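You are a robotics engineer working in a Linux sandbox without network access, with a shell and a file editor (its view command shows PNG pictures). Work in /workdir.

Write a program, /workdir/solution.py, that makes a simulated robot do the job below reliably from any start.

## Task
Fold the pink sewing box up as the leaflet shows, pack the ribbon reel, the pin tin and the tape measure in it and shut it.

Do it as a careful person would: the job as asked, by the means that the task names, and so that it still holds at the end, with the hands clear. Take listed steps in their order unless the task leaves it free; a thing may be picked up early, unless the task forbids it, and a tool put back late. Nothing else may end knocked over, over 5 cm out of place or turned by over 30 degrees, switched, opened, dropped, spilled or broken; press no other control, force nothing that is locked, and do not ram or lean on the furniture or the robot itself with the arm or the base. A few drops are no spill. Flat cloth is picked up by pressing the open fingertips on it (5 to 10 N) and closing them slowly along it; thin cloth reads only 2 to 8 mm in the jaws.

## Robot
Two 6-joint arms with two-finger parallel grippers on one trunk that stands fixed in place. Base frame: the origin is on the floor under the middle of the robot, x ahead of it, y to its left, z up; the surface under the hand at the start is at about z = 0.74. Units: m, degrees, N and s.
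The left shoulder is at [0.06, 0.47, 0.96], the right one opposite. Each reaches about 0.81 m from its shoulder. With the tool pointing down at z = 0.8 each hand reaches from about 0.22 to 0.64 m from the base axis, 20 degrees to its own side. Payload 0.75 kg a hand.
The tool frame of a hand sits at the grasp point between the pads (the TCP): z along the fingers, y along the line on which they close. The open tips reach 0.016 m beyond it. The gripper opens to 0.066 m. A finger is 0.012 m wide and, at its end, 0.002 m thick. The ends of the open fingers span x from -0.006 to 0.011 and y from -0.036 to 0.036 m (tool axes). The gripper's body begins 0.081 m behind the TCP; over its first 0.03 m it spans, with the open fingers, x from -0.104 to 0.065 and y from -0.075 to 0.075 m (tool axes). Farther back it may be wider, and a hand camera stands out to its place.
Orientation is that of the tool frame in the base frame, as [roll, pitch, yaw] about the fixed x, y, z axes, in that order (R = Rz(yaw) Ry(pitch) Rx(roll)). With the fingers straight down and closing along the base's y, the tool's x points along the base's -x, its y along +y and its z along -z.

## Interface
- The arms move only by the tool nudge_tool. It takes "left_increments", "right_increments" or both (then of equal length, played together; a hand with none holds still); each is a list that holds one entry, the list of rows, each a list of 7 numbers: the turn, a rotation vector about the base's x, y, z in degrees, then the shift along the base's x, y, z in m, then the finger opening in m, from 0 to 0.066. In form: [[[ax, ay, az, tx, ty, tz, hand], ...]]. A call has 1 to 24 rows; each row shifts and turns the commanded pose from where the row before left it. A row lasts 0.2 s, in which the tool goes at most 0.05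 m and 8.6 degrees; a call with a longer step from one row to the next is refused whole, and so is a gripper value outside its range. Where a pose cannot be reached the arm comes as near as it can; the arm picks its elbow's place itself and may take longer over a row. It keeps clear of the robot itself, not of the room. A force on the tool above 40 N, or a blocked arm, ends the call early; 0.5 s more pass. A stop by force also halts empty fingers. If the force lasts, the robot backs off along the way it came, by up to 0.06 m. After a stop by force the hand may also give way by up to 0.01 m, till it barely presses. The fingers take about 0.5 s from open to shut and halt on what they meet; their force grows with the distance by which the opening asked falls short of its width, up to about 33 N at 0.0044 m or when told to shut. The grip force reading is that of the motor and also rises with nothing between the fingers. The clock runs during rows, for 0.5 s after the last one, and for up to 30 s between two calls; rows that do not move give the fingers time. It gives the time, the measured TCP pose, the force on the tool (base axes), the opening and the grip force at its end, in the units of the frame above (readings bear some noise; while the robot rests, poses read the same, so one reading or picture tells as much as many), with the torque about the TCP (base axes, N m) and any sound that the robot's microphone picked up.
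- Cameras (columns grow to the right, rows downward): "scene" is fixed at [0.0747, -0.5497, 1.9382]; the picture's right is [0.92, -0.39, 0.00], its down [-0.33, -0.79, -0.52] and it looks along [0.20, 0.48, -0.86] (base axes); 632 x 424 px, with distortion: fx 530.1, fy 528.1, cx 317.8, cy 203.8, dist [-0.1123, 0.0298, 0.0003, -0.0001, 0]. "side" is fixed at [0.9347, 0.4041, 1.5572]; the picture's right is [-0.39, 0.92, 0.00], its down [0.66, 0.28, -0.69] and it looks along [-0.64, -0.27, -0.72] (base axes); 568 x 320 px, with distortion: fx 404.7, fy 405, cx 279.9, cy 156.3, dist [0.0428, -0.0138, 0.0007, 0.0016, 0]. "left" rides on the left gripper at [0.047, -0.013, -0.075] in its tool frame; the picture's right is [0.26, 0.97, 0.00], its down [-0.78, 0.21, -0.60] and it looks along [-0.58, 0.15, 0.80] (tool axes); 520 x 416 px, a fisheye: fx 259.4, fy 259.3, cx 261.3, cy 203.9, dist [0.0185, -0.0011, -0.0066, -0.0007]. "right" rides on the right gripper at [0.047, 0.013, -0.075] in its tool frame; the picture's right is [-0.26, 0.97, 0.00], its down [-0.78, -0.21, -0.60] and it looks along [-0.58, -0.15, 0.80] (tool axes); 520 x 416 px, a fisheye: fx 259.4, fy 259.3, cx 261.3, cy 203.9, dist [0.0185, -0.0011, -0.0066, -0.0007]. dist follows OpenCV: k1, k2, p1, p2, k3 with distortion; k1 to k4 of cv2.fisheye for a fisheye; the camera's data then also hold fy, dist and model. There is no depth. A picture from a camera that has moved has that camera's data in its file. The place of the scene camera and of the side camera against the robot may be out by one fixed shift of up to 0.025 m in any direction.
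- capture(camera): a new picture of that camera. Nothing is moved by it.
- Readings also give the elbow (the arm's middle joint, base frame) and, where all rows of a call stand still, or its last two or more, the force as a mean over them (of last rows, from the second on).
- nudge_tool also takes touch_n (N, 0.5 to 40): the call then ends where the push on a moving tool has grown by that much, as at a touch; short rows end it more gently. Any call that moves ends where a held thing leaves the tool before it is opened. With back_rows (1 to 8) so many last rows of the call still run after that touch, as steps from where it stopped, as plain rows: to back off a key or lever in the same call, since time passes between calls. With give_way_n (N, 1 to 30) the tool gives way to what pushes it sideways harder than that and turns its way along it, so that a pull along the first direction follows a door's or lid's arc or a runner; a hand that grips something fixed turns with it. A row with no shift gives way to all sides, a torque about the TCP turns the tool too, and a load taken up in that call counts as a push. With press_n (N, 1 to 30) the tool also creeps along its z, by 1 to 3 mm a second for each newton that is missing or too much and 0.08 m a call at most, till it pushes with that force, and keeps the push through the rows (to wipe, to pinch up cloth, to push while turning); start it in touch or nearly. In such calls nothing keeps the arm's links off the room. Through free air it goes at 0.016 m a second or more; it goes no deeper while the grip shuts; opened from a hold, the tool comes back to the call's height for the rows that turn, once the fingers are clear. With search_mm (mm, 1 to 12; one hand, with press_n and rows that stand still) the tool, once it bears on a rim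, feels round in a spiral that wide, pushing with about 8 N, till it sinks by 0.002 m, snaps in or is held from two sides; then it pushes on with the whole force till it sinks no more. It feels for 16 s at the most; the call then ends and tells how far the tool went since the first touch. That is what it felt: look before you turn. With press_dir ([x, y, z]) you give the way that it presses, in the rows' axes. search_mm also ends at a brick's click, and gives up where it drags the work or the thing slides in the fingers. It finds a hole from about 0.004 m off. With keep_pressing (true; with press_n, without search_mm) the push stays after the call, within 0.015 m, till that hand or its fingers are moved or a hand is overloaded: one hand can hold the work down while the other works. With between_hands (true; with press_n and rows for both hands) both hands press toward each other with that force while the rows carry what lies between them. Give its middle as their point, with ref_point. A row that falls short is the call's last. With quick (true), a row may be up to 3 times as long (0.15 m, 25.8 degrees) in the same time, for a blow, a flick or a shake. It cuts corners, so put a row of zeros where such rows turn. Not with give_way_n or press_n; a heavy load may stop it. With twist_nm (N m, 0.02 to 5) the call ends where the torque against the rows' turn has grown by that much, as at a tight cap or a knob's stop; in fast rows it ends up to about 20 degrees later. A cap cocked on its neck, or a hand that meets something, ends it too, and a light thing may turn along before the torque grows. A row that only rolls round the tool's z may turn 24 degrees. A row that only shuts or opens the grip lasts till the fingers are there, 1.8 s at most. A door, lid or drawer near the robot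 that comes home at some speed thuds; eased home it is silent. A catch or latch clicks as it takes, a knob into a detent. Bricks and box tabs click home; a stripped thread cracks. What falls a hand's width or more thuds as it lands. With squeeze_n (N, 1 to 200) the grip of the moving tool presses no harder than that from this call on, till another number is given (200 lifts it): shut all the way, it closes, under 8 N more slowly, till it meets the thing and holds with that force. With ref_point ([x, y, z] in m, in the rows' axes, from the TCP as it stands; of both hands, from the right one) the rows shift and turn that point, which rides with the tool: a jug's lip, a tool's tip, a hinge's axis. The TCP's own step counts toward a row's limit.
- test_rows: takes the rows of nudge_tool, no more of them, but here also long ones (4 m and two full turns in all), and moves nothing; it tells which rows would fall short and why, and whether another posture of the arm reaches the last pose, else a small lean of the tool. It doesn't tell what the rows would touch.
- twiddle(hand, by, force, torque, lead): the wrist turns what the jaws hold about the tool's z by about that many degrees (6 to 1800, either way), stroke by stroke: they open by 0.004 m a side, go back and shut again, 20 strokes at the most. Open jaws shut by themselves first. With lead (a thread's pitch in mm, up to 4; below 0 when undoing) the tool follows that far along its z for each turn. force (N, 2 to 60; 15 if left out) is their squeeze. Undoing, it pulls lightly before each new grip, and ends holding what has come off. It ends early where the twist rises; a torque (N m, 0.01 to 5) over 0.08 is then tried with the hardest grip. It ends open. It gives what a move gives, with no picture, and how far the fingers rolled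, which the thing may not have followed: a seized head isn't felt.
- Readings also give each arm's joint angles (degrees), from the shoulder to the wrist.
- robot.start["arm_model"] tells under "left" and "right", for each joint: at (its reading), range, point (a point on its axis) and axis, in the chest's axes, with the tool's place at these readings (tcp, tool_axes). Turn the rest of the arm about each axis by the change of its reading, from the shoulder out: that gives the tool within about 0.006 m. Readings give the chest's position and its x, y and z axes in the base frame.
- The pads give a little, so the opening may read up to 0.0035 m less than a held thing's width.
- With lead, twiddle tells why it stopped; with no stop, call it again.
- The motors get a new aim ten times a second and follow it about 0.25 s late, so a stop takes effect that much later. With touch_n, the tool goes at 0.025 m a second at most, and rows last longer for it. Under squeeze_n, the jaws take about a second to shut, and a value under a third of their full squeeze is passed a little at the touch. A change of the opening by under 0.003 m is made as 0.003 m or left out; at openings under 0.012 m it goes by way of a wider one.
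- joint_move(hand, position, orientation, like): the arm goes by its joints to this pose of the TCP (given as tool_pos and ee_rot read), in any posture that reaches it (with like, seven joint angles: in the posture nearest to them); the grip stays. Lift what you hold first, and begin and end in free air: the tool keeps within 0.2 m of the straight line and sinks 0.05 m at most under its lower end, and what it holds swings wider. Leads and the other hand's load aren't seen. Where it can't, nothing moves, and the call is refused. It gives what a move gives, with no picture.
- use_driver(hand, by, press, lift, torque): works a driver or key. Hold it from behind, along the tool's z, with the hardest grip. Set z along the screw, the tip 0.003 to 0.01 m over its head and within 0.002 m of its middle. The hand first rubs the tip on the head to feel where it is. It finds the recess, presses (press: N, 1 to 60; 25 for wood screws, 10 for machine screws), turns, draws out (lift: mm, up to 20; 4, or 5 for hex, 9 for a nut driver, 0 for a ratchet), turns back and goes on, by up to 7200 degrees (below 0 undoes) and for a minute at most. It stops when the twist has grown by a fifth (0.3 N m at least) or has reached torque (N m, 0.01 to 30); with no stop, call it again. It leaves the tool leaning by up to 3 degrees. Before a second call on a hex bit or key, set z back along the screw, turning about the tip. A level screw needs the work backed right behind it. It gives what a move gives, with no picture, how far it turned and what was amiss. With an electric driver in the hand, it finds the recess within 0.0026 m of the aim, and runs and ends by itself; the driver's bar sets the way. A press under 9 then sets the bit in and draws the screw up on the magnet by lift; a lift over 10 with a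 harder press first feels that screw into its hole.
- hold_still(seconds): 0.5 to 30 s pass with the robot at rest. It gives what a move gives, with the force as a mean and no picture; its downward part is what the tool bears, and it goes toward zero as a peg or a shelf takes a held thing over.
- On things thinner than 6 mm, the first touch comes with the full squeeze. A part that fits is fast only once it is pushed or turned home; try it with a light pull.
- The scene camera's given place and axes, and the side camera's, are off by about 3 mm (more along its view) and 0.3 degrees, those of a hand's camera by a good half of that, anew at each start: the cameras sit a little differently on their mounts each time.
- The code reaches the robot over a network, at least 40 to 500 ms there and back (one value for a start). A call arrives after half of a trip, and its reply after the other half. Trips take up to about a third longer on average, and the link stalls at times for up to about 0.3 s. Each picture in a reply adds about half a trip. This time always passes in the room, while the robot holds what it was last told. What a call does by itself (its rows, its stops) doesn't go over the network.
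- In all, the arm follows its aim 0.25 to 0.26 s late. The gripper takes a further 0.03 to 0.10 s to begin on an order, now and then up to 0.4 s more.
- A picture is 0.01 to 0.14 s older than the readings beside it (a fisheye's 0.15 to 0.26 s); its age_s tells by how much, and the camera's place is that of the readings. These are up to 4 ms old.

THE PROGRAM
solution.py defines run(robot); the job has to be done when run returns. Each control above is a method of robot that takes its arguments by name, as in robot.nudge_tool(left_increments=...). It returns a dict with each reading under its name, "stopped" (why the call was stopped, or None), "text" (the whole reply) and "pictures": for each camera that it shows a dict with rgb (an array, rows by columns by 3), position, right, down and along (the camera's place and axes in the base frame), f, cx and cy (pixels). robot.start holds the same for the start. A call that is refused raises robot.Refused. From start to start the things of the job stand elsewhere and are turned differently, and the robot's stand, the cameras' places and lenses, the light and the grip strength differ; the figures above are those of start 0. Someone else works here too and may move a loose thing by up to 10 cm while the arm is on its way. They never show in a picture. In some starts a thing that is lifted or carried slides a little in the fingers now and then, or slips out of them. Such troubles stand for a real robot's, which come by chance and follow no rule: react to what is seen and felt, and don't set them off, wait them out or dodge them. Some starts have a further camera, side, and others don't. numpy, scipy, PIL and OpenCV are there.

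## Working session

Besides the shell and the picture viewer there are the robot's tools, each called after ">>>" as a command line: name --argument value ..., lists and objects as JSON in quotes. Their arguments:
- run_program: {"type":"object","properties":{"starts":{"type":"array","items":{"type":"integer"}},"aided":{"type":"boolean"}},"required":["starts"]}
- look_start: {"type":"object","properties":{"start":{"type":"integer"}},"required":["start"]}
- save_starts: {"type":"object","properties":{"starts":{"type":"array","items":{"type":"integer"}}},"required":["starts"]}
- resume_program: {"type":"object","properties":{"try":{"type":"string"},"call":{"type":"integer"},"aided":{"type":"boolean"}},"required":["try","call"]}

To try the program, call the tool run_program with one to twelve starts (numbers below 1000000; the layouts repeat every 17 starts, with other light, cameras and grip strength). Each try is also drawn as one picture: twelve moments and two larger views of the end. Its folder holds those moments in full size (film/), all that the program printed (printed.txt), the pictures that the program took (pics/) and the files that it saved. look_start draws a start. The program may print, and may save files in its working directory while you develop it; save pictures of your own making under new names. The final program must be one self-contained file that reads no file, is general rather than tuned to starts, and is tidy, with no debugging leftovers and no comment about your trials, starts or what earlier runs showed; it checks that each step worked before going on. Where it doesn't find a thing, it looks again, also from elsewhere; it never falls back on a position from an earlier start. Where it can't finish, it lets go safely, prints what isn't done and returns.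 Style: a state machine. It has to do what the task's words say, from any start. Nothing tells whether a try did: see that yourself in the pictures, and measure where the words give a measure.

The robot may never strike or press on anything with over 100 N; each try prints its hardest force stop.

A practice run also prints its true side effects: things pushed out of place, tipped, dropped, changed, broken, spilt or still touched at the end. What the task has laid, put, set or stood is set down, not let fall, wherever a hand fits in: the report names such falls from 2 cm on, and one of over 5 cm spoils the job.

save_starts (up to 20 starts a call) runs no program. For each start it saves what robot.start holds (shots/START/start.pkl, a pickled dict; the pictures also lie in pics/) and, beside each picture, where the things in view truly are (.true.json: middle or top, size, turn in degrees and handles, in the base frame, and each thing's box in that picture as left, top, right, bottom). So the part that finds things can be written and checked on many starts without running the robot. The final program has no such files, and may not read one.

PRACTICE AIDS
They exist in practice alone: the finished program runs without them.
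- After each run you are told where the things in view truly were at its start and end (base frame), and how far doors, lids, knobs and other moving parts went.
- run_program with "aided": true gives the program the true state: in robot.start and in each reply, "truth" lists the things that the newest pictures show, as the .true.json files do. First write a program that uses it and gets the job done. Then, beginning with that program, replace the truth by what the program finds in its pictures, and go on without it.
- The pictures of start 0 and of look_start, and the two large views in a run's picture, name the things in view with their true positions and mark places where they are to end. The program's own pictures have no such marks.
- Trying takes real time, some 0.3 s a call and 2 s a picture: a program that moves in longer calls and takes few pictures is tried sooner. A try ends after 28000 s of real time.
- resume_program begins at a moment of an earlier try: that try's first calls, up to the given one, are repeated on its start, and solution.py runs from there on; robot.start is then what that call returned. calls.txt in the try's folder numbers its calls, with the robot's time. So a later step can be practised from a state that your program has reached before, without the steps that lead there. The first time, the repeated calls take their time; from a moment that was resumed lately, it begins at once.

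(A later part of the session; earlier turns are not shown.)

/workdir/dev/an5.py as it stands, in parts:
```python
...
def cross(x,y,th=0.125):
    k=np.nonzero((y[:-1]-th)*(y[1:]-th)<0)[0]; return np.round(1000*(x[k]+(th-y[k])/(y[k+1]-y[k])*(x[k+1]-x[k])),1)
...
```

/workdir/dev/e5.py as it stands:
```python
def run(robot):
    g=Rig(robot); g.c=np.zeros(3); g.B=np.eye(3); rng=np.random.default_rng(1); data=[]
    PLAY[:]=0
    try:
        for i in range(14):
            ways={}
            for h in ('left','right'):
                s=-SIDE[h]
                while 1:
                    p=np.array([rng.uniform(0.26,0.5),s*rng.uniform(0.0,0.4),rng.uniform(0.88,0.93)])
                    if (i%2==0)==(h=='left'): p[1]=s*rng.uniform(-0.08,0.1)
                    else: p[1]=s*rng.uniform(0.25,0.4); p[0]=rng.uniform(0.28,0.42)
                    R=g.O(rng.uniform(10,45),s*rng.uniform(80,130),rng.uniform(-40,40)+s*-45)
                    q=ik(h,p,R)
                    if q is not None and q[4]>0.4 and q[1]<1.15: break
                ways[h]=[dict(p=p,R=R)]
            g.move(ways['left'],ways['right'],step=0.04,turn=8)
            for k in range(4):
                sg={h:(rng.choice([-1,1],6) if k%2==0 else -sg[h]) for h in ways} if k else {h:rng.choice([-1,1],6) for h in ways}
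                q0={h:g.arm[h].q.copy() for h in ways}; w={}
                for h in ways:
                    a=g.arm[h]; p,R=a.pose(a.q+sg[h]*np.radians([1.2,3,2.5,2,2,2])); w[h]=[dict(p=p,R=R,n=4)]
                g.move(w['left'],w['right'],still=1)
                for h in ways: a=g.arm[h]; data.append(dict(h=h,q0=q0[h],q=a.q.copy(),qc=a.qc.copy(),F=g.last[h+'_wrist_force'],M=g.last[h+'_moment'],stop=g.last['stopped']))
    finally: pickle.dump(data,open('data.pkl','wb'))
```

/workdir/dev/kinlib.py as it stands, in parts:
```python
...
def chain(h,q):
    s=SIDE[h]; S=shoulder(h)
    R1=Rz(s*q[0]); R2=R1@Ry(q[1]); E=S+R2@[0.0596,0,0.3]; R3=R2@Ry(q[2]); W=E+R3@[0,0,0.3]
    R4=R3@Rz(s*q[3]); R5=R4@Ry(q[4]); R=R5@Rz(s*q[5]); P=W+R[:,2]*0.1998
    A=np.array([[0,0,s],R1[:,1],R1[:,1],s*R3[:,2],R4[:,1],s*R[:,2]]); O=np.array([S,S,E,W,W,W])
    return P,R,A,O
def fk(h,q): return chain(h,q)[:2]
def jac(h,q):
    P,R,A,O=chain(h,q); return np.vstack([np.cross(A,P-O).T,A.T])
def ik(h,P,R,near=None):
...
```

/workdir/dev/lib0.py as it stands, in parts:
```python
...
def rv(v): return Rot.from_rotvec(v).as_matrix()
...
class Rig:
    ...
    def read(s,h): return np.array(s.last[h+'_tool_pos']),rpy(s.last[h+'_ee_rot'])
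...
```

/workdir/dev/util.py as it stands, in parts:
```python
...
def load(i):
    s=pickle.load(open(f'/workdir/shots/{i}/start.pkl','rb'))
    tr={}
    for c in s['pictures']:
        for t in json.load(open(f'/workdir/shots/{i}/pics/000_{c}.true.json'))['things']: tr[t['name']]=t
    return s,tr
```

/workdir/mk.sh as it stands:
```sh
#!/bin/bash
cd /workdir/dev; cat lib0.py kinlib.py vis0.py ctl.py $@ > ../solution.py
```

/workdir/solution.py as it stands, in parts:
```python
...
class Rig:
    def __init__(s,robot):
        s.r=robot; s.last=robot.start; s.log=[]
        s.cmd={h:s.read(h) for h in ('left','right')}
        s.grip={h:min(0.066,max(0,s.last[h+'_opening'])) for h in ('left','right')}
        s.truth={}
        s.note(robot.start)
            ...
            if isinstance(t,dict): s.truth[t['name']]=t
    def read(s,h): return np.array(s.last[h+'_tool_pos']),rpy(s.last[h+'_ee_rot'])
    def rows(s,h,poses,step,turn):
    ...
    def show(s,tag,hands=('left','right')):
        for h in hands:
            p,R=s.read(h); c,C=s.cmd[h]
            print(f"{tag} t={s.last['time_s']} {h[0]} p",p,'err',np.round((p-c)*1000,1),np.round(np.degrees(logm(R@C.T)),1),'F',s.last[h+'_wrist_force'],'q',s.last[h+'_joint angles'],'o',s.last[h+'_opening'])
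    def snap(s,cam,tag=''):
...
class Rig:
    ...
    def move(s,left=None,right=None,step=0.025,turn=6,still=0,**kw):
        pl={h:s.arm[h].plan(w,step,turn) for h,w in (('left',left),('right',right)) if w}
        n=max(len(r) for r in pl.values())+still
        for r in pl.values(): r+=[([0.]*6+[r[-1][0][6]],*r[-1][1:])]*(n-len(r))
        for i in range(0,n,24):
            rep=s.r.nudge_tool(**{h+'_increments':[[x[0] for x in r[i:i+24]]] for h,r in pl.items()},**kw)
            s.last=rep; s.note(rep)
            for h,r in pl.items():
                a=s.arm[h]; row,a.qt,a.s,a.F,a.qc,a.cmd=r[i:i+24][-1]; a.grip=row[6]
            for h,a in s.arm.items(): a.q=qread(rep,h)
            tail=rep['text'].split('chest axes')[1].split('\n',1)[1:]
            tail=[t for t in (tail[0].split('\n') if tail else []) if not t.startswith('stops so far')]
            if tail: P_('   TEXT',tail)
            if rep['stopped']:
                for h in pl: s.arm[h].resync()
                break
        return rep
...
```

>>> run_program --starts '[9,18,33]' --aided true

```text
start 9: the program crashed; ended at 8 s after 5 calls; force stops 0; side effects: none; picture: runs/006_start9/film.png
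truly, at the start (base frame, m): pink sewing box middle [0.355, 0.049, 0.741], turned -3.0 degrees; ribbon reel middle [0.357, -0.297, 0.753], turned 52.0 degrees; pink sewing box inside top [0.355, 0.051, 0.743], turned -3.0 degrees; pin tin middle [0.432, -0.336, 0.753], turned 66.0 degrees; tape measure middle [0.508, -0.373, 0.753], turned 72.0 degrees; notions tray middle [0.432, -0.336, 0.744], turned 62.0 degrees; pink sewing box left side middle [0.239, 0.055, 0.741], turned to 0.0 degrees (shut 90.0, open 0.0); pink sewing box left front ear middle [0.232, -0.067, 0.741], turned to -0.0 degrees (shut 90.0, open 0.0); pink sewing box front wall middle [0.348, -0.072, 0.741], turned to -0.0 degrees (shut 90.0, open 0.0); pink sewing box wall top middle [0.347, -0.1, 0.741], turned to -0.0 degrees (shut 90.0, open 0.0); pink sewing box inner wall middle [0.346, -0.127, 0.741], turned to 0.0 degrees (shut 90.0, open 0.0); pink sewing box left back ear middle [0.245, 0.176, 0.741], turned to 0.0 degrees (shut 90.0, open 0.0); pink sewing box back wall middle [0.361, 0.17, 0.741], turned to -0.0 degrees (shut 90.0, open 0.0); pink sewing box right side middle [0.471, 0.043, 0.741], turned to 0.0 degrees (shut 90.0, open 0.0); pink sewing box right front ear middle [0.464, -0.079, 0.741], turned to -0.0 degrees (shut 90.0, open 0.0); pink sewing box right back ear middle [0.476, 0.164, 0.741], turned to 0.0 degrees (shut 90.0, open 0.0)
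truly, at the end (base frame, m): pink sewing box middle [0.355, 0.049, 0.741], turned -3.0 degrees; ribbon reel middle [0.357, -0.297, 0.753], turned 52.0 degrees; pink sewing box inside top [0.355, 0.051, 0.743], turned -3.0 degrees; pin tin middle [0.432, -0.336, 0.753], turned 66.0 degrees; tape measure middle [0.508, -0.373, 0.753], turned 72.0 degrees; pink sewing box back wall middle [0.361, 0.17, 0.741], turned to -0.0 degrees (shut 90.0, open 0.0); notions tray middle [0.432, -0.336, 0.744], turned 62.0 degrees; pink sewing box right back ear middle [0.476, 0.164, 0.741], turned to 0.0 degrees (shut 90.0, open 0.0); pink sewing box right side middle [0.471, 0.043, 0.741], turned to 0.0 degrees (shut 90.0, open 0.0); pink sewing box left back ear middle [0.245, 0.176, 0.741], turned to 0.0 degrees (shut 90.0, open 0.0); pink sewing box left side middle [0.239, 0.055, 0.741], turned to 0.0 degrees (shut 90.0, open 0.0); pink sewing box lid middle [0.367, 0.286, 0.741], turned to 0.0 degrees (shut 90.0, open 0.0); pink sewing box front wall middle [0.348, -0.072, 0.741], turned to -0.0 degrees (shut 90.0, open 0.0); pink sewing box right lid wing middle [0.473, 0.284, 0.741], turned to 0.0 degrees (shut 90.0, open 0.0); pink sewing box left lid wing middle [0.261, 0.295, 0.741], turned to 0.0 degrees (shut 90.0, open 0.0); pink sewing box wall top middle [0.347, -0.1, 0.741], turned to -0.0 degrees (shut 90.0, open 0.0)
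truly, parts that move: pink sewing box left side turns from 90 (shut) to 0 (open) degrees: 0 at the start, 0 to 0 on the way, 0 at the end; pink sewing box left front ear turns from 90 (shut) to 0 (open) degrees: -0 at the start, -0 to -0 on the way, -0 at the end; pink sewing box front wall turns from 90 (shut) to 0 (open) degrees: -0 at the start, -0 to -0 on the way, -0 at the end; pink sewing box wall top turns from 90 (shut) to 0 (open) degrees: -0 at the start, -0 to -0 on the way, -0 at the end; pink sewing box inner wall turns from 90 (shut) to 0 (open) degrees: 0 at the start, 0 to 0 on the way, 0 at the end; pink sewing box left back ear turns from 90 (shut) to 0 (open) degrees: 0 at the start, 0 to 0 on the way, 0 at the end; pink sewing box back wall turns from 90 (shut) to 0 (open) degrees: -0 at the start, -0 to -0 on the way, -0 at the end; pink sewing box right side turns from 90 (shut) to 0 (open) degrees: 0 at the start, 0 to 0 on the way, 0 at the end
Traceback (most recent call last):
  File "solution.py", line 245, in run
    g.move(ways['left'],ways['right'],step=0.04,turn=8)
    ~~~~~~^^^^^^^^^^^^^^^^^^^^^^^^^^^^^^^^^^^^^^^^^^^^^
  File "solution.py", line 181, in move
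    pl={h:s.arm[h].plan(w,step,turn) for h,w in (('left',left),('right',right)) if w}
          ~~~~~~~~~~~~~^^^^^^^^^^^^^
  File "solution.py", line 166, in plan
    t=k/n; qt=s.solve(p+t*(p2-p),rv(t*a)@R,qt); Fk=F+t*(F2-F)
              ~~~~~~~^^^^^^^^^^^^^^^^^^^^^^^^^
  File "solution.py", line 158, in solve
    if q is None: raise RuntimeError(f'{s.h} out of reach {p}')
                  ^^^^^^^^^^^^^^^^^^^^^^^^^^^^^^^^^^^^^^^^^^^^^
RuntimeError: right out of reach [ 0.4802 -0.0027  0.9064]

start 18: the program crashed; ended at 9 s after 5 calls; force stops 0; side effects: none; picture: runs/006_start18/film.png
truly, at the start (base frame, m): pink sewing box middle [0.434, 0.162, 0.741], turned 10.0 degrees; ribbon reel middle [0.472, -0.26, 0.753], turned 107.0 degrees; pink sewing box inside top [0.434, 0.164, 0.743], turned 10.0 degrees; pin tin middle [0.548, -0.222, 0.753], turned 121.0 degrees; tape measure middle [0.623, -0.182, 0.753], turned 127.0 degrees; notions tray middle [0.548, -0.222, 0.744], turned 117.0 degrees; pink sewing box left side middle [0.319, 0.142, 0.741], turned to 0.0 degrees (shut 90.0, open 0.0); pink sewing box left front ear middle [0.34, 0.022, 0.741], turned to -0.0 degrees (shut 90.0, open 0.0); pink sewing box front wall middle [0.454, 0.042, 0.741], turned to -0.0 degrees (shut 90.0, open 0.0); pink sewing box left back ear middle [0.299, 0.261, 0.741], turned to 0.0 degrees (shut 90.0, open 0.0); pink sewing box wall top middle [0.459, 0.015, 0.741], turned to -0.0 degrees (shut 90.0, open 0.0); pink sewing box inner wall middle [0.463, -0.012, 0.741], turned to 0.0 degrees (shut 90.0, open 0.0); pink sewing box back wall middle [0.414, 0.281, 0.741], turned to -0.0 degrees (shut 90.0, open 0.0); pink sewing box right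 side middle [0.548, 0.181, 0.741], turned to 0.0 degrees (shut 90.0, open 0.0); pink sewing box right front ear middle [0.569, 0.06, 0.741], turned to -0.0 degrees (shut 90.0, open 0.0); pink sewing box left lid wing middle [0.289, 0.381, 0.741], turned to 0.0 degrees (shut 90.0, open 0.0)
truly, at the end (base frame, m): pink sewing box middle [0.434, 0.162, 0.741], turned 10.0 degrees; ribbon reel middle [0.472, -0.26, 0.753], turned 107.0 degrees; pink sewing box inside top [0.434, 0.164, 0.743], turned 10.0 degrees; pin tin middle [0.548, -0.222, 0.753], turned 121.0 degrees; tape measure middle [0.623, -0.182, 0.753], turned 127.0 degrees; pink sewing box left side middle [0.319, 0.142, 0.741], turned to 0.0 degrees (shut 90.0, open 0.0); pink sewing box left front ear middle [0.34, 0.022, 0.741], turned to -0.0 degrees (shut 90.0, open 0.0); pink sewing box front wall middle [0.454, 0.042, 0.741], turned to -0.0 degrees (shut 90.0, open 0.0); pink sewing box wall top middle [0.459, 0.015, 0.741], turned to -0.0 degrees (shut 90.0, open 0.0); pink sewing box inner wall middle [0.463, -0.012, 0.741], turned to 0.0 degrees (shut 90.0, open 0.0); pink sewing box left back ear middle [0.299, 0.261, 0.741], turned to 0.0 degrees (shut 90.0, open 0.0); pink sewing box back wall middle [0.414, 0.281, 0.741], turned to -0.0 degrees (shut 90.0, open 0.0); pink sewing box right side middle [0.548, 0.181, 0.741], turned to 0.0 degrees (shut 90.0, open 0.0); pink sewing box right front ear middle [0.569, 0.06, 0.741], turned to -0.0 degrees (shut 90.0, open 0.0); pink sewing box right back ear middle [0.528, 0.3, 0.741], turned to 0.0 degrees (shut 90.0, open 0.0); notions tray middle [0.548, -0.222, 0.744], turned 117.0 degrees
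truly, parts that move: pink sewing box left side turns from 90 (shut) to 0 (open) degrees: 0 at the start, 0 to 0 on the way, 0 at the end; pink sewing box left front ear turns from 90 (shut) to 0 (open) degrees: -0 at the start, -0 to -0 on the way, -0 at the end; pink sewing box front wall turns from 90 (shut) to 0 (open) degrees: -0 at the start, -0 to -0 on the way, -0 at the end; pink sewing box left back ear turns from 90 (shut) to 0 (open) degrees: 0 at the start, 0 to 0 on the way, 0 at the end; pink sewing box wall top turns from 90 (shut) to 0 (open) degrees: -0 at the start, -0 to -0 on the way, -0 at the end; pink sewing box inner wall turns from 90 (shut) to 0 (open) degrees: 0 at the start, 0 to 0 on the way, 0 at the end; pink sewing box back wall turns from 90 (shut) to 0 (open) degrees: -0 at the start, -0 to -0 on the way, -0 at the end; pink sewing box right side turns from 90 (shut) to 0 (open) degrees: 0 at the start, 0 to 0 on the way, 0 at the end
Traceback (most recent call last):
  File "solution.py", line 245, in run
    g.move(ways['left'],ways['right'],step=0.04,turn=8)
    ~~~~~~^^^^^^^^^^^^^^^^^^^^^^^^^^^^^^^^^^^^^^^^^^^^^
  File "solution.py", line 181, in move
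    pl={h:s.arm[h].plan(w,step,turn) for h,w in (('left',left),('right',right)) if w}
          ~~~~~~~~~~~~~^^^^^^^^^^^^^
  File "solution.py", line 166, in plan
    t=k/n; qt=s.solve(p+t*(p2-p),rv(t*a)@R,qt); Fk=F+t*(F2-F)
              ~~~~~~~^^^^^^^^^^^^^^^^^^^^^^^^^
  File "solution.py", line 158, in solve
    if q is None: raise RuntimeError(f'{s.h} out of reach {p}')
                  ^^^^^^^^^^^^^^^^^^^^^^^^^^^^^^^^^^^^^^^^^^^^^
RuntimeError: right out of reach [ 0.4802 -0.0027  0.9064]

start 33: the program crashed; ended at 10 s after 5 calls; force stops 0; side effects: none; picture: runs/006_start33/film.png
truly, at the start (base frame, m): pink sewing box middle [0.5, 0.267, 0.741], turned -9.0 degrees; ribbon reel middle [0.505, -0.165, 0.753], turned -133.0 degrees; pink sewing box inside top [0.5, 0.268, 0.743], turned -9.0 degrees; pin tin middle [0.434, -0.118, 0.753], turned -119.0 degrees; tape measure middle [0.362, -0.074, 0.753], turned -113.0 degrees; pink sewing box left side middle [0.385, 0.284, 0.741], turned to 0.0 degrees (shut 90.0, open 0.0); pink sewing box left back ear middle [0.403, 0.403, 0.741], turned to 0.0 degrees (shut 90.0, open 0.0); pink sewing box left front ear middle [0.367, 0.163, 0.741], turned to -0.0 degrees (shut 90.0, open 0.0); pink sewing box back wall middle [0.518, 0.387, 0.741], turned to -0.0 degrees (shut 90.0, open 0.0); pink sewing box front wall middle [0.482, 0.147, 0.741], turned to -0.0 degrees (shut 90.0, open 0.0); pink sewing box wall top middle [0.478, 0.119, 0.741], turned to -0.0 degrees (shut 90.0, open 0.0); notions tray middle [0.434, -0.118, 0.744], turned -123.0 degrees; pink sewing box left lid wing middle [0.431, 0.52, 0.741], turned to 0.0 degrees (shut 90.0, open 0.0); pink sewing box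 inner wall middle [0.474, 0.092, 0.741], turned to 0.0 degrees (shut 90.0, open 0.0); pink sewing box right side middle [0.615, 0.249, 0.741], turned to 0.0 degrees (shut 90.0, open 0.0); pink sewing box lid middle [0.535, 0.501, 0.741], turned to 0.0 degrees (shut 90.0, open 0.0)
truly, at the end (base frame, m): pink sewing box middle [0.5, 0.267, 0.741], turned -9.0 degrees; ribbon reel middle [0.505, -0.165, 0.753], turned -133.0 degrees; pink sewing box inside top [0.5, 0.268, 0.743], turned -9.0 degrees; pin tin middle [0.434, -0.118, 0.753], turned -119.0 degrees; tape measure middle [0.362, -0.074, 0.753], turned -113.0 degrees; pink sewing box left front ear middle [0.367, 0.163, 0.741], turned to -0.0 degrees (shut 90.0, open 0.0); pink sewing box inner wall middle [0.474, 0.092, 0.741], turned to 0.0 degrees (shut 90.0, open 0.0); pink sewing box wall top middle [0.478, 0.119, 0.741], turned to -0.0 degrees (shut 90.0, open 0.0); pink sewing box front wall middle [0.482, 0.147, 0.741], turned to -0.0 degrees (shut 90.0, open 0.0); pink sewing box left side middle [0.385, 0.284, 0.741], turned to 0.0 degrees (shut 90.0, open 0.0); pink sewing box right front ear middle [0.597, 0.128, 0.741], turned to -0.0 degrees (shut 90.0, open 0.0); notions tray middle [0.434, -0.118, 0.744], turned -123.0 degrees; pink sewing box right side middle [0.615, 0.249, 0.741], turned to 0.0 degrees (shut 90.0, open 0.0); pink sewing box left back ear middle [0.403, 0.403, 0.741], turned to 0.0 degrees (shut 90.0, open 0.0); pink sewing box back wall middle [0.518, 0.387, 0.741], turned to -0.0 degrees (shut 90.0, open 0.0); pink sewing box right back ear middle [0.633, 0.369, 0.741], turned to 0.0 degrees (shut 90.0, open 0.0)
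truly, parts that move: pink sewing box left side turns from 90 (shut) to 0 (open) degrees: 0 at the start, 0 to 0 on the way, 0 at the end; pink sewing box left back ear turns from 90 (shut) to 0 (open) degrees: 0 at the start, 0 to 0 on the way, 0 at the end; pink sewing box left front ear turns from 90 (shut) to 0 (open) degrees: -0 at the start, -0 to -0 on the way, -0 at the end; pink sewing box back wall turns from 90 (shut) to 0 (open) degrees: -0 at the start, -0 to -0 on the way, -0 at the end; pink sewing box front wall turns from 90 (shut) to 0 (open) degrees: -0 at the start, -0 to -0 on the way, -0 at the end; pink sewing box wall top turns from 90 (shut) to 0 (open) degrees: -0 at the start, -0 to -0 on the way, -0 at the end; pink sewing box left lid wing turns from 90 (shut) to 0 (open) degrees: 0 at the start, 0 to 0 on the way, 0 at the end; pink sewing box inner wall turns from 90 (shut) to 0 (open) degrees: 0 at the start, 0 to 0 on the way, 0 at the end
Traceback (most recent call last):
  File "solution.py", line 245, in run
    g.move(ways['left'],ways['right'],step=0.04,turn=8)
    ~~~~~~^^^^^^^^^^^^^^^^^^^^^^^^^^^^^^^^^^^^^^^^^^^^^
  File "solution.py", line 181, in move
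    pl={h:s.arm[h].plan(w,step,turn) for h,w in (('left',left),('right',right)) if w}
          ~~~~~~~~~~~~~^^^^^^^^^^^^^
  File "solution.py", line 166, in plan
    t=k/n; qt=s.solve(p+t*(p2-p),rv(t*a)@R,qt); Fk=F+t*(F2-F)
              ~~~~~~~^^^^^^^^^^^^^^^^^^^^^^^^^
  File "solution.py", line 158, in solve
    if q is None: raise RuntimeError(f'{s.h} out of reach {p}')
                  ^^^^^^^^^^^^^^^^^^^^^^^^^^^^^^^^^^^^^^^^^^^^^
RuntimeError: right out of reach [ 0.4802 -0.0027  0.9064]
```

```bash
cd /workdir && cat > dev/mock.py <<'EOF'
import sys,runpy,os,copy,numpy as np
sys.path.insert(0,'/workdir/dev')
from util import load
from scipy.spatial.transform import Rotation as Rot
os.makedirs('/tmp/mock',exist_ok=True); os.chdir('/tmp/mock')
M=runpy.run_path('/workdir/solution.py')
class Robot:
    class Refused(Exception): pass
    def __init__(s,i):
        st,tr=load(i); st=dict(st); st['truth']=list(tr.values()); s.start=st; s.cur={k:v for k,v in st.items() if k!='pictures'}
        s.cmd={h:(np.array(st[h+'_tool_pos']),M['rpy'](st[h+'_ee_rot'])) for h in ('left','right')}; s.q={h:M['qread'](st,h) for h in s.cmd}; s.n=0
    def rep(s):
        for h in s.cmd:
            p,R=M['fk'](h,s.q[h]); s.cur[h+'_tool_pos']=list(p); s.cur[h+'_ee_rot']=list(Rot.from_matrix(R).as_euler('xyz',degrees=True)); s.cur[h+'_joint angles']=list(np.insert(np.degrees(s.q[h]),2,0))
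        s.cur['stopped']=None; s.cur['text']='chest axes\n'; return dict(s.cur)
    def nudge_tool(s,left_increments=None,right_increments=None,**kw):
        s.n+=1; play=np.radians([0.14,1.1,0.35,0.2,0.2,0.2])
        for h,r in (('left',left_increments),('right',right_increments)):
            if r is None: continue
            assert 1<=len(r[0])<=24; n=len(r[0])
            for x in r[0]:
                assert np.linalg.norm(x[:3])<=8.6 and np.linalg.norm(x[3:6])<=0.05 and 0<=x[6]<=0.066,x
                p,R=s.cmd[h]; s.cmd[h]=(p+x[3:6],M['rv'](np.radians(x[:3]))@R); q=M['ik'](h,*s.cmd[h],s.q[h])
                if q is None: print('UNREACH',h,s.n); continue
                d=np.degrees(q)
                if abs(d[4])<12 or d[1]>70 or d[4]>126 or d[4]<-105 or abs(d[3])>175 or abs(d[5])>175 or d[2]<12: print('LIMIT',h,s.n,d.round())
                s.q[h]=np.clip(s.q[h],q-play,q+play); s.cur[h+'_opening']=x[6]
        s.cur['time_s']=round(s.cur['time_s']+0.2*n+0.7,1); return s.rep()
    def capture(s,camera): return dict(pictures={camera:s.start['pictures'].get(camera,s.start['pictures']['scene'])},truth=s.start['truth'],text='')
    def hold_still(s,seconds): return s.rep()
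for i in sys.argv[1:]:
    r=Robot(int(i)%17); M['run'](r); print('start',i,'calls',r.n,'time',r.cur['time_s'])
EOF
sed -i 's/q=ik(h,p,R)$/q=ik(h,p-R@TIP,R)/; s/q\[4\]>0.4 and q\[1\]<1.15/q[4]>0.45 and q[1]<1.1 and q[2]>0.7/' dev/e5.py; ./mk.sh e5.py; python3 dev/mock.py 9 18 33 2>&1 | tail -20
```

```text
start 9 calls 70 time 129.4
start 18 calls 70 time 129.4
start 33 calls 70 time 130.0
```

>>> run_program --starts '[9,33]'

```text
start 9: the program ran to its end; ended at 121 s after 70 calls; force stops 0; side effects: none; picture: runs/007_start9/film.png
truly, at the start (base frame, m): pink sewing box middle [0.355, 0.049, 0.741], turned -3.0 degrees; ribbon reel middle [0.357, -0.297, 0.753], turned 52.0 degrees; pink sewing box inside top [0.355, 0.051, 0.743], turned -3.0 degrees; pin tin middle [0.432, -0.336, 0.753], turned 66.0 degrees; tape measure middle [0.508, -0.373, 0.753], turned 72.0 degrees; notions tray middle [0.432, -0.336, 0.744], turned 62.0 degrees; pink sewing box left side middle [0.239, 0.055, 0.741], turned to 0.0 degrees (shut 90.0, open 0.0); pink sewing box left front ear middle [0.232, -0.067, 0.741], turned to -0.0 degrees (shut 90.0, open 0.0); pink sewing box front wall middle [0.348, -0.072, 0.741], turned to -0.0 degrees (shut 90.0, open 0.0); pink sewing box wall top middle [0.347, -0.1, 0.741], turned to -0.0 degrees (shut 90.0, open 0.0); pink sewing box inner wall middle [0.346, -0.127, 0.741], turned to 0.0 degrees (shut 90.0, open 0.0); pink sewing box left back ear middle [0.245, 0.176, 0.741], turned to 0.0 degrees (shut 90.0, open 0.0); pink sewing box back wall middle [0.361, 0.17, 0.741], turned to -0.0 degrees (shut 90.0, open 0.0); pink sewing box right side middle [0.471, 0.043, 0.741], turned to 0.0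 degrees (shut 90.0, open 0.0); pink sewing box right front ear middle [0.464, -0.079, 0.741], turned to -0.0 degrees (shut 90.0, open 0.0); pink sewing box right back ear middle [0.476, 0.164, 0.741], turned to 0.0 degrees (shut 90.0, open 0.0)
truly, at the end (base frame, m): pink sewing box middle [0.355, 0.049, 0.741], turned -3.0 degrees; ribbon reel middle [0.357, -0.297, 0.753], turned 52.0 degrees; pink sewing box inside top [0.355, 0.051, 0.743], turned -3.0 degrees; pin tin middle [0.432, -0.336, 0.753], turned 66.0 degrees; tape measure middle [0.508, -0.373, 0.753], turned 72.0 degrees; pink sewing box left front ear middle [0.232, -0.067, 0.741], turned to -0.0 degrees (shut 90.0, open 0.0); pink sewing box front wall middle [0.348, -0.072, 0.741], turned to -0.0 degrees (shut 90.0, open 0.0); pink sewing box wall top middle [0.347, -0.1, 0.741], turned to -0.0 degrees (shut 90.0, open 0.0); pink sewing box inner wall middle [0.346, -0.127, 0.741], turned to 0.0 degrees (shut 90.0, open 0.0); pink sewing box left side middle [0.239, 0.055, 0.741], turned to 0.0 degrees (shut 90.0, open 0.0); pink sewing box lid middle [0.367, 0.286, 0.741], turned to 0.0 degrees (shut 90.0, open 0.0); pink sewing box right front ear middle [0.464, -0.079, 0.741], turned to -0.0 degrees (shut 90.0, open 0.0); pink sewing box right lid wing middle [0.473, 0.284, 0.741], turned to 0.0 degrees (shut 90.0, open 0.0); pink sewing box back wall middle [0.361, 0.17, 0.741], turned to -0.0 degrees (shut 90.0, open 0.0); pink sewing box right side middle [0.471, 0.043, 0.741], turned to 0.0 degrees (shut 90.0, open 0.0); pink sewing box left lid wing middle [0.261, 0.295, 0.741], turned to 0.0 degrees (shut 90.0, open 0.0)
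truly, parts that move: pink sewing box left side turns from 90 (shut) to 0 (open) degrees: 0 at the start, 0 to 0 on the way, 0 at the end; pink sewing box left front ear turns from 90 (shut) to 0 (open) degrees: -0 at the start, -0 to -0 on the way, -0 at the end; pink sewing box front wall turns from 90 (shut) to 0 (open) degrees: -0 at the start, -0 to -0 on the way, -0 at the end; pink sewing box wall top turns from 90 (shut) to 0 (open) degrees: -0 at the start, -0 to -0 on the way, -0 at the end; pink sewing box inner wall turns from 90 (shut) to 0 (open) degrees: 0 at the start, 0 to 0 on the way, 0 at the end; pink sewing box left back ear turns from 90 (shut) to 0 (open) degrees: 0 at the start, 0 to 0 on the way, 0 at the end; pink sewing box back wall turns from 90 (shut) to 0 (open) degrees: -0 at the start, -0 to -0 on the way, -0 at the end; pink sewing box right side turns from 90 (shut) to 0 (open) degrees: 0 at the start, 0 to 0 on the way, 0 at the end

start 33: the program ran to its end; ended at 132 s after 70 calls; force stops 0; side effects: none; picture: runs/007_start33/film.png
truly, at the start (base frame, m): pink sewing box middle [0.5, 0.267, 0.741], turned -9.0 degrees; ribbon reel middle [0.505, -0.165, 0.753], turned -133.0 degrees; pink sewing box inside top [0.5, 0.268, 0.743], turned -9.0 degrees; pin tin middle [0.434, -0.118, 0.753], turned -119.0 degrees; tape measure middle [0.362, -0.074, 0.753], turned -113.0 degrees; pink sewing box left side middle [0.385, 0.284, 0.741], turned to 0.0 degrees (shut 90.0, open 0.0); pink sewing box left back ear middle [0.403, 0.403, 0.741], turned to 0.0 degrees (shut 90.0, open 0.0); pink sewing box left front ear middle [0.367, 0.163, 0.741], turned to -0.0 degrees (shut 90.0, open 0.0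); pink sewing box back wall middle [0.518, 0.387, 0.741], turned to -0.0 degrees (shut 90.0, open 0.0); pink sewing box front wall middle [0.482, 0.147, 0.741], turned to -0.0 degrees (shut 90.0, open 0.0); pink sewing box wall top middle [0.478, 0.119, 0.741], turned to -0.0 degrees (shut 90.0, open 0.0); notions tray middle [0.434, -0.118, 0.744], turned -123.0 degrees; pink sewing box left lid wing middle [0.431, 0.52, 0.741], turned to 0.0 degrees (shut 90.0, open 0.0); pink sewing box inner wall middle [0.474, 0.092, 0.741], turned to 0.0 degrees (shut 90.0, open 0.0); pink sewing box right side middle [0.615, 0.249, 0.741], turned to 0.0 degrees (shut 90.0, open 0.0); pink sewing box lid middle [0.535, 0.501, 0.741], turned to 0.0 degrees (shut 90.0, open 0.0)
truly, at the end (base frame, m): pink sewing box middle [0.5, 0.267, 0.741], turned -9.0 degrees; ribbon reel middle [0.505, -0.165, 0.753], turned -133.0 degrees; pink sewing box inside top [0.5, 0.268, 0.743], turned -9.0 degrees; pin tin middle [0.434, -0.118, 0.753], turned -119.0 degrees; tape measure middle [0.362, -0.074, 0.753], turned -113.0 degrees; pink sewing box left side middle [0.385, 0.284, 0.741], turned to 0.0 degrees (shut 90.0, open 0.0); pink sewing box left front ear middle [0.367, 0.163, 0.741], turned to -0.0 degrees (shut 90.0, open 0.0); pink sewing box left back ear middle [0.403, 0.403, 0.741], turned to 0.0 degrees (shut 90.0, open 0.0); notions tray middle [0.434, -0.118, 0.744], turned -123.0 degrees; pink sewing box front wall middle [0.482, 0.147, 0.741], turned to -0.0 degrees (shut 90.0, open 0.0); pink sewing box wall top middle [0.478, 0.119, 0.741], turned to -0.0 degrees (shut 90.0, open 0.0); pink sewing box back wall middle [0.518, 0.387, 0.741], turned to -0.0 degrees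 (shut 90.0, open 0.0); pink sewing box inner wall middle [0.474, 0.092, 0.741], turned to 0.0 degrees (shut 90.0, open 0.0); pink sewing box right side middle [0.615, 0.249, 0.741], turned to 0.0 degrees (shut 90.0, open 0.0); pink sewing box left lid wing middle [0.431, 0.52, 0.741], turned to 0.0 degrees (shut 90.0, open 0.0); pink sewing box right front ear middle [0.597, 0.128, 0.741], turned to -0.0 degrees (shut 90.0, open 0.0)
truly, parts that move: pink sewing box left side turns from 90 (shut) to 0 (open) degrees: 0 at the start, 0 to 0 on the way, 0 at the end; pink sewing box left back ear turns from 90 (shut) to 0 (open) degrees: 0 at the start, 0 to 0 on the way, 0 at the end; pink sewing box left front ear turns from 90 (shut) to 0 (open) degrees: -0 at the start, -0 to -0 on the way, -0 at the end; pink sewing box back wall turns from 90 (shut) to 0 (open) degrees: -0 at the start, -0 to -0 on the way, -0 at the end; pink sewing box front wall turns from 90 (shut) to 0 (open) degrees: -0 at the start, -0 to -0 on the way, -0 at the end; pink sewing box wall top turns from 90 (shut) to 0 (open) degrees: -0 at the start, -0 to -0 on the way, -0 at the end; pink sewing box left lid wing turns from 90 (shut) to 0 (open) degrees: 0 at the start, 0 to 0 on the way, 0 at the end; pink sewing box inner wall turns from 90 (shut) to 0 (open) degrees: 0 at the start, 0 to 0 on the way, 0 at the end
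```

```bash
cd /workdir && cat > dev/an10.py <<'EOF'
import pickle,numpy as np,sys
exec(open('/workdir/dev/lib0.py').read()); exec(open('/workdir/dev/kinlib.py').read())
def loads(h,q):
    P,R,A,O=chain(h,q); S,E,W=O[0],O[2],O[3]; g=np.array([0,0,-1.])
    return P,R,A,O
for run in ('007_start9','007_start33'):
    D=pickle.load(open(f'runs/{run}/data.pkl','rb'))
    for h in ('left','right'):
        d=[x for x in D if x['h']==h]; q=np.array([x['q'] for x in d]); lag=np.degrees(np.array([x['qc']-x['q'] for x in d])); mv=np.degrees(np.array([x['q']-x['q0'] for x in d]))
        G=[]
        for x in d:
            P,R,A,O=chain(h,x['q']); S,E,W=O[0],O[2],O[3]
            pts=[((S+E)/2,0.8,1),((E+W)/2,1.2,2),(W+0.08*R[:,2],1.0,5)]
            G.append([sum(m*np.cross(c-O[j],[0,0,-9.81])@A[j] for c,m,k in pts if k>=j) for j in range(6)])
        G=np.array(G)
        print(run,h)
        for j in range(6):
            ok=np.abs(mv[:,j])>0.3; s=np.sign(mv[ok,j]); g=G[ok,j]; y=lag[ok,j]
            X=np.c_[s,s*np.abs(g),g,np.ones(ok.sum())] if j not in (0,5) else np.c_[s,np.ones(ok.sum())]
            c,*_=np.linalg.lstsq(X,y,rcond=None); r=y-X@c
            print('  j',j,'n',ok.sum(),'coef',c.round(3),'res',r.std().round(3),np.abs(r).max().round(3),'G',G[:,j].min().round(2),G[:,j].max().round(2))
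        if run.endswith('9') and h=='right':
            for j in (1,2):
                o=np.argsort(G[:,j]); print(np.c_[G[o,j],mv[o,j],lag[o,j]].round(2).tolist())
EOF
python3 dev/an10.py
```

```text
007_start9 left
  j 0 n 52 coef [0.049 0.556] res 0.264 1.002 G 0.0 0.0
  j 1 n 56 coef [ 0.428  0.089 -0.127  0.835] res 0.387 0.785 G 2.29 11.49
  j 2 n 56 coef [ 1.069 -0.159 -1.086  5.305] res 0.633 1.538 G 3.72 4.9
  j 3 n 53 coef [ 0.064  0.144 -4.927 -1.833] res 0.471 1.142 G -0.42 -0.09
  j 4 n 51 coef [-0.096 -0.899  3.622 -1.99 ] res 0.78 1.693 G -0.27 0.43
  j 5 n 55 coef [0.151 0.522] res 0.703 1.883 G -0.0 0.0
007_start9 right
  j 0 n 54 coef [0.08  0.281] res 0.237 0.499 G 0.0 0.0
  j 1 n 56 coef [ 0.418  0.083 -0.111  0.287] res 0.249 0.661 G 3.63 11.31
  j 2 n 56 coef [ 0.456 -0.008 -0.869  3.167] res 0.33 0.87 G 3.52 4.88
  j 3 n 56 coef [ 0.091  0.142  0.698 -0.31 ] res 0.503 1.784 G -0.39 -0.02
  j 4 n 56 coef [ 0.294 -0.214  2.451 -0.261] res 0.501 1.043 G -0.27 0.37
  j 5 n 56 coef [0.08  0.469] res 0.582 2.238 G -0.0 0.0
[[3.63, -2.14, -0.86], [3.87, 2.44, 0.56], [3.88, 2.16, 0.84], [3.89, -2.01, -0.99], [3.95, -2.43, -0.57], [4.02, -2.24, -0.76], [4.06, 2.06, 0.94], [4.11, -2.22, -0.78], [4.31, 2.14, 0.86], [4.31, -2.19, -0.81], [4.36, 2.21, 0.79], [4.65, 2.17, 0.83], [5.54, -1.32, -1.68], [5.6, -1.83, -1.17], [5.6, -1.96, -1.04], [5.67, -1.32, -1.68], [5.7, -1.94, -1.06], [5.76, 2.75, 0.25], [5.85, 2.25, 0.75], [5.86, 2.41, 0.59], [5.89, 3.12, -0.12], [5.96, 2.53, 0.47], [5.97, -2.18, -0.82], [6.13, -1.38, -1.62], [6.26, 3.03, -0.03], [6.32, 2.23, 0.77], [6.4, -1.22, -1.78], [6.63, 3.1, -0.1], [6.98, -1.53, -1.47], [7.19, 2.55, 0.45], [7.22, -1.34, -1.66], [7.23, 2.68, 0.32], [7.67, -1.43, -1.57], [7.88, 2.38, 0.62], [7.93, -1.18, -1.82], [7.98, 2.79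, 0.21], [8.03, -1.36, -1.64], [8.04, 2.35, 0.65], [8.04, -1.46, -1.54], [8.13, -1.24, -1.76], [8.13, 2.41, 0.59], [8.14, -1.32, -1.68], [8.31, 2.58, 0.42], [8.37, 2.39, 0.61], [9.33, -0.94, -2.06], [9.54, 2.66, 0.34], [9.58, -0.9, -2.1], [9.72, 2.42, 0.58], [10.75, -1.25, -1.75], [10.81, -0.82, -2.18], [10.93, 2.47, 0.53], [10.94, 2.41, 0.59], [11.25, 2.61, 0.39], [11.3, -0.69, -2.31], [11.3, -0.6, -2.4], [11.31, 2.46, 0.54]]
[[3.52, -2.27, -0.23], [3.58, 1.75, 0.75], [3.64, 1.91, 0.59], [3.64, 1.97, 0.53], [3.68, 2.23, 0.27], [3.7, -1.66, -0.84], [3.75, -1.68, -0.82], [3.75, 2.48, 0.02], [3.77, -1.68, -0.82], [3.85, 2.33, 0.17], [3.85, 2.58, -0.08], [3.86, 2.93, -0.43], [3.91, -2.18, -0.32], [3.91, 2.28, 0.22], [3.91, -1.86, -0.64], [3.92, -1.5, -1.0], [3.93, -2.33, -0.17], [3.95, -1.63, -0.87], [3.95, -1.72, -0.78], [3.96, 1.79, 0.71], [4.0, 2.35, 0.15], [4.0, 2.14, 0.36], [4.02, 2.06, 0.44], [4.06, -1.68, -0.82], [4.07, -1.85, -0.65], [4.07, -1.79, -0.71], [4.09, -2.32, -0.18], [4.09, 2.19, 0.31], [4.11, 3.04, -0.54], [4.12, 1.62, 0.88], [4.15, 2.82, -0.32], [4.19, -1.82, -0.68], [4.19, 2.76, -0.26], [4.2, -1.51, -0.99], [4.21, 2.5, -0.0], [4.26, 2.79, -0.29], [4.3, -1.79, -0.71], [4.32, 2.69, -0.19], [4.35, -1.43, -1.07], [4.39, 2.92, -0.42], [4.39, -1.89, -0.61], [4.41, -1.09, -1.41], [4.49, -1.41, -1.09], [4.59, 2.39, 0.11], [4.61, -0.86, -1.64], [4.63, -1.01, -1.49], [4.64, 3.52, -1.02], [4.67, -1.21, -1.29], [4.7, 3.38, -0.88], [4.71, -1.3, -1.2], [4.72, -0.68, -1.82], [4.74, 3.4, -0.9], [4.78, 2.47, 0.03], [4.79, 2.81, -0.31], [4.83, -1.03, -1.47], [4.88, -1.24, -1.26]]
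007_start33 left
  j 0 n 55 coef [0.131 0.268] res 0.228 0.613 G 0.0 0.0
  j 1 n 56 coef [ 0.512  0.084 -0.108  0.556] res 0.19 0.419 G 2.24 11.41
  j 2 n 56 coef [ 0.493 -0.032 -1.106  4.277] res 0.336 0.899 G 3.43 4.87
  j 3 n 56 coef [ 0.077  0.37   0.65  -0.283] res 0.542 1.632 G -0.39 -0.02
  j 4 n 54 coef [ 0.255 -0.337  2.49  -0.533] res 0.496 1.218 G -0.28 0.45
  j 5 n 54 coef [0.127 0.29 ] res 0.554 1.665 G -0.0 0.0
007_start33 right
  j 0 n 54 coef [0.078 0.413] res 0.348 1.192 G 0.0 0.0
  j 1 n 56 coef [ 0.468  0.079 -0.12   0.921] res 0.336 1.026 G 3.27 11.11
  j 2 n 56 coef [ 0.439 -0.018 -1.476  6.166] res 0.569 1.636 G 3.76 4.92
  j 3 n 54 coef [ 0.132  0.159 -1.915 -1.179] res 0.428 1.378 G -0.42 -0.05
  j 4 n 51 coef [-0.652  3.085  4.239 -1.178] res 0.77 1.662 G -0.28 0.37
  j 5 n 55 coef [0.195 0.428] res 0.573 1.532 G -0.0 0.0
```

```bash
cd /workdir && cat > dev/an10.py <<'EOF'
import pickle,numpy as np,sys
from scipy.optimize import least_squares
exec(open('/workdir/dev/lib0.py').read()); exec(open('/workdir/dev/kinlib.py').read())
for run in ('007_start9','007_start33'):
    D=pickle.load(open(f'runs/{run}/data.pkl','rb'))
    for h in ('left','right'):
        d=[x for x in D if x['h']==h]; q=np.array([x['q'] for x in d]); mv=np.degrees(np.array([x['q']-x['q0'] for x in d]))
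        G=[]
        for x in d:
            P,R,A,O=chain(h,x['q']); S,E,W=O[0],O[2],O[3]
            pts=[((S+E)/2,0.8,1),((E+W)/2,1.2,2),(W+0.08*R[:,2],1.0,5)]
            G.append([sum(m*np.cross(c-O[j],[0,0,-9.81])@A[j] for c,m,k in pts if k>=j) for j in range(6)])
        G=np.array(G)
        def model(z,pr=False):
            lag=[]
            for x in d:
                p,R=fk(h,x['qc']); lag.append(np.degrees(ik(h,p+z[:3],R@rv(z[3:]),x['qc'])-x['q']))
            lag=np.array(lag); out=[]
            for j in range(6):
                ok=np.abs(mv[:,j])>0.3; s=np.sign(mv[ok,j]); g=G[ok,j]; y=lag[ok,j]
                X=np.c_[s,s*np.abs(g),g] if j not in (0,5) else np.c_[s]
                c,*_=np.linalg.lstsq(X,y,rcond=None); r=y-X@c; out.append(r)
                if pr: print('  j',j,'n',ok.sum(),'coef',c.round(3),'res',r.std().round(3),np.abs(r).max().round(3))
            if pr and '-v' in sys.argv: print(np.round(lag[::4],2))
            return np.concatenate(out)
        z=least_squares(model,np.zeros(6),x_scale=0.01,loss='soft_l1',f_scale=0.1).x; print(run,h,(z[:3]*1000).round(1),np.degrees(z[3:]).round(2)); model(z,True)
EOF
python3 dev/an10.py
```

```text
007_start9 left [-0.8  1.1 11. ] [ 1.12 -0.29  0.1 ]
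  j 0 n 52 coef [0.116] res 0.15 0.392
  j 1 n 56 coef [ 0.398  0.082 -0.145] res 0.191 0.627
  j 2 n 56 coef [ 0.895 -0.1   -0.055] res 0.292 0.825
  j 3 n 53 coef [0.146 0.005 0.222] res 0.192 0.494
  j 4 n 51 coef [ 0.281 -0.493  0.139] res 0.267 0.649
  j 5 n 55 coef [0.186] res 0.247 0.705
007_start9 right [ 0.7 -0.1  4.3] [-0.4  -0.81 -0.01]
  j 0 n 54 coef [0.097] res 0.109 0.303
  j 1 n 56 coef [ 0.429  0.079 -0.152] res 0.134 0.385
  j 2 n 56 coef [ 0.341  0.027 -0.075] res 0.206 0.535
  j 3 n 56 coef [ 0.08   0.162 -0.421] res 0.177 0.552
  j 4 n 56 coef [ 0.26  -0.258 -0.388] res 0.19 0.492
  j 5 n 56 coef [0.137] res 0.229 0.99
007_start33 left [0.  0.3 5.4] [ 0.34 -0.74 -0.  ]
  j 0 n 55 coef [0.143] res 0.093 0.287
  j 1 n 56 coef [ 0.493  0.081 -0.137] res 0.129 0.34
  j 2 n 56 coef [ 0.797 -0.088 -0.087] res 0.182 0.512
  j 3 n 56 coef [ 0.029  0.497 -0.257] res 0.227 0.676
  j 4 n 54 coef [ 0.172  0.034 -0.233] res 0.199 0.451
  j 5 n 54 coef [0.19] res 0.272 0.914
007_start33 right [-1.3  0.2 10.3] [-1.09 -0.64 -0.06]
  j 0 n 54 coef [0.114] res 0.16 0.744
  j 1 n 56 coef [ 0.486  0.07  -0.159] res 0.163 0.456
  j 2 n 56 coef [ 0.188  0.056 -0.083] res 0.202 0.591
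  j 3 n 54 coef [ 0.134  0.212 -0.38 ] res 0.194 0.503
  j 4 n 51 coef [0.215 0.178 0.007] res 0.191 0.497
  j 5 n 55 coef [0.21] res 0.248 0.568
```

```bash
cd /workdir && cat > dev/an11.py <<'EOF'
import pickle,numpy as np,sys
exec(open('/workdir/dev/lib0.py').read()); exec(open('/workdir/dev/kinlib.py').read())
for run,h in (('007_start9','left'),('007_start33','right')):
    d=[x for x in pickle.load(open(f'runs/{run}/data.pkl','rb')) if x['h']==h]
    for i in range(0,len(d),4):
        lag=np.degrees([x['qc']-x['q'] for x in d[i:i+4]]); mv=np.sign([x['q']-x['q0'] for x in d[i:i+4]])
        mid=lag.mean(0); play=(lag*mv).mean(0)
        qm=np.mean([x['q'] for x in d[i:i+4]],0); J=jac(h,qm); e=J@np.radians(mid); R=fk(h,qm)[1]
        print(np.degrees(qm).round().astype(int),'mid',mid.round(2),'play',play.round(2),'dp',(e[:3]*1000).round(1),'dr',np.degrees(e[3:]).round(2))
EOF
python3 dev/an11.py
```

```text
[43 19 98 19 48 13] mid [ 0.57  0.42 -0.76 -1.39 -0.42  1.2 ] play [0.08 1.1  0.53 0.33 0.31 0.17] dp [ 2.4 -3.6  0. ] dr [ 0.41 -0.98  0.05]
[  9 -26 140  38  54 -47] mid [ 1.34  0.48  0.82 -0.77 -2.73  0.69] play [-1.34  0.58  0.58 -0.01 -2.73  0.25] dp [ 1.8 -1.  -7.1] dr [ 1.11 -0.69  0.45]
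[ 57   9 106  17  52  15] mid [ 0.5   0.33 -0.17 -0.98 -0.76  0.87] play [0.19 1.06 0.29 0.15 0.39 0.11] dp [ 0.9 -2.5 -1.7] dr [ 0.12 -0.84  0.11]
[ 26  -2 115  15  65 -32] mid [ 0.78 -0.01  0.97 -1.07 -2.26  0.73] play [ 0.14  0.86  0.47  0.22 -2.26  0.05] dp [ 1.3 -1.1 -5.4] dr [ 0.6  -1.46  0.04]
[ 59  11 106  13  39  33] mid [ 0.33  0.37 -0.39 -0.96 -0.49  0.96] play [0.08 0.9  0.42 0.1  0.25 0.09] dp [ 1.3 -2.9 -0.4] dr [-0.05 -0.63  0.18]
[  -7  -13  137   43   66 -103] mid [ 0.65 -0.    1.53  0.93 -3.22 -1.22] play [ 0.17  0.71  0.46  0.14 -3.22  0.15] dp [ 1.7 -1.5 -7.7] dr [ 0.6  -1.53  0.73]
[ 37  46  54  21  69 -12] mid [ 0.41 -0.83  0.11 -1.14 -1.03  0.63] play [0.11 1.5  0.34 0.25 0.24 0.26] dp [ 2.4 -2.3  7.3] dr [-0.06 -1.8   0.34]
[ 22  -5 128  28  44 -33] mid [ 0.78  0.51  0.49 -1.01 -2.15  1.07] play [ 0.03  0.78  0.39  0.04 -2.15  0.16] dp [ 2.  -0.8 -5.5] dr [ 0.82 -0.92  0.49]
[ 52  47  46  14  83 -21] mid [ 0.38 -1.01  0.64 -1.15 -1.55  0.31] play [0.12 1.38 0.52 0.06 0.05 0.15] dp [ 2.4 -2.6  6. ] dr [-0.71 -2.02  0.22]
[  6 -10 127  27  70 -84] mid [ 0.5  -0.2   1.41 -0.1  -2.94 -0.29] play [ 0.1   1.02  0.36  0.36 -2.94  0.57] dp [ 1.3 -0.5 -7.1] dr [ 0.52 -1.6   0.37]
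[50 40 61  8 69 12] mid [ 0.32 -0.51 -0.04 -1.06 -0.71  0.69] play [ 0.13  1.47  0.24  0.13  0.38 -0.01] dp [ 2.1 -2.   5.2] dr [-0.29 -1.46  0.25]
[ 16   3 107  16  70 -31] mid [ 0.59 -0.2   0.96 -1.12 -2.15  0.6 ] play [ 0.12  0.97  0.39  0.08 -1.15  0.12] dp [ 1.7  0.  -4.5] dr [ 0.88 -1.44  0.17]
[ 52  30  86  19  34 -37] mid [ 0.44 -0.6   0.63 -1.63 -2.23  1.57] play [ 0.15  1.31  0.25 -0.73 -2.23 -0.88] dp [ 2.5 -2.1  4.6] dr [-0.81 -1.86  0.82]
[ 20  -6 129  43  35 -43] mid [ 0.7   0.49  0.59  0.05 -2.38 -0.14] play [ 0.13  0.99  0.48  0.23 -2.38  0.22] dp [ 2.2 -0.8 -5.1] dr [ 0.6  -0.97  0.59]
[  6 -10 133  28  49 -41] mid [ 1.    0.44  0.52 -0.77 -2.34  0.7 ] play [-0.57  0.71  0.37  0.32 -2.34  0.37] dp [ 2.4  1.  -5.1] dr [-1.04 -0.95 -0.16]
[51 25 85 11 45 27] mid [ 0.23 -0.15 -0.78 -0.88  0.14  0.83] play [0.1  1.17 0.5  0.16 0.32 0.25] dp [1.9 2.6 5.8] dr [ 0.24 -0.79 -0.18]
[  9   2 123  34  49 -19] mid [ 0.63  0.48 -0.27 -0.95 -1.12  0.67] play [0.18 0.92 0.52 0.33 0.38 0.34] dp [ 3.1  0.9 -2.7] dr [-0.93 -0.59  0.06]
[ 55  10 114  31  34 -41] mid [ 0.44 -0.11  0.11 -1.33 -1.64  1.19] play [ 0.2   1.09  0.41  0.46 -0.75  0.26] dp [2.9 1.9 0.7] dr [ 0.26 -1.48 -0.56]
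[ 22 -13 133  23  57 -20] mid [ 0.74  0.71  0.25 -0.87 -1.71  0.7 ] play [ 0.05  0.88  0.44  0.17 -0.77  0.03] dp [ 2.5  0.8 -5.3] dr [-0.8  -0.74 -0.06]
[40 39 64 10 67 17] mid [ 0.24 -0.3  -1.01 -0.85  0.18  0.62] play [0.1  1.37 0.72 0.11 0.3  0.23] dp [3.3 2.4 8.2] dr [ 0.12 -1.25 -0.15]
[ 13   4 110  30  67 -76] mid [ 0.31 -0.64  1.07 -0.29 -2.47 -0.32] play [ 0.1   1.09  0.41  0.14 -2.47  0.37] dp [ 2.2  0.  -2.3] dr [-0.34 -1.98 -0.4 ]
[42 42 64 36 54 16] mid [ 0.04 -0.27 -1.46 -0.91  0.65  0.54] play [0.14 1.31 0.24 0.13 0.31 0.22] dp [ 3.5  2.  10.2] dr [ 0.22 -1.08  0.23]
[  -9    2  124   46   62 -107] mid [ 0.44 -0.2   0.8   0.66 -2.57 -0.97] play [ 0.17  0.87  0.44  0.34 -2.57  0.24] dp [ 3.6  0.3 -3.4] dr [-0.85 -1.69 -0.69]
[ 48  16 101  24  58 -35] mid [ 0.46 -0.28  0.03 -1.22 -1.4   0.76] play [0.13 0.94 0.25 0.3  0.32 0.27] dp [3.1 2.1 0.9] dr [ 0.11 -1.78 -0.2 ]
[ -9   2 121  39  74 -31] mid [ 0.73  0.53 -0.35 -0.67 -1.31 -0.09] play [0.17 0.82 0.42 0.17 0.18 0.22] dp [ 3.8  0.5 -4.1] dr [-1.12 -0.71  0.46]
[ 41  16 105  31  34   8] mid [-0.04  0.17 -0.88 -0.94 -0.    0.53] play [ 0.11  1.13  0.34  0.06  0.29 -0.01] dp [4.5 1.4 3.1] dr [-0.06 -0.78 -0.01]
[ 11 -15 137  24  57 -48] mid [ 0.92  0.7   0.39 -0.84 -2.42  0.76] play [-0.48  0.7   0.44  0.11 -2.42  0.14] dp [ 3.7  0.5 -5.8] dr [-1.01 -1.06 -0.18]
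[ 61  14 102   7  39  35] mid [-0.09  0.2  -0.81 -0.63  0.06  0.35] play [0.17 1.05 0.36 0.18 0.28 0.09] dp [3.9 2.5 3. ] dr [ 0.25 -0.62 -0.12]
```

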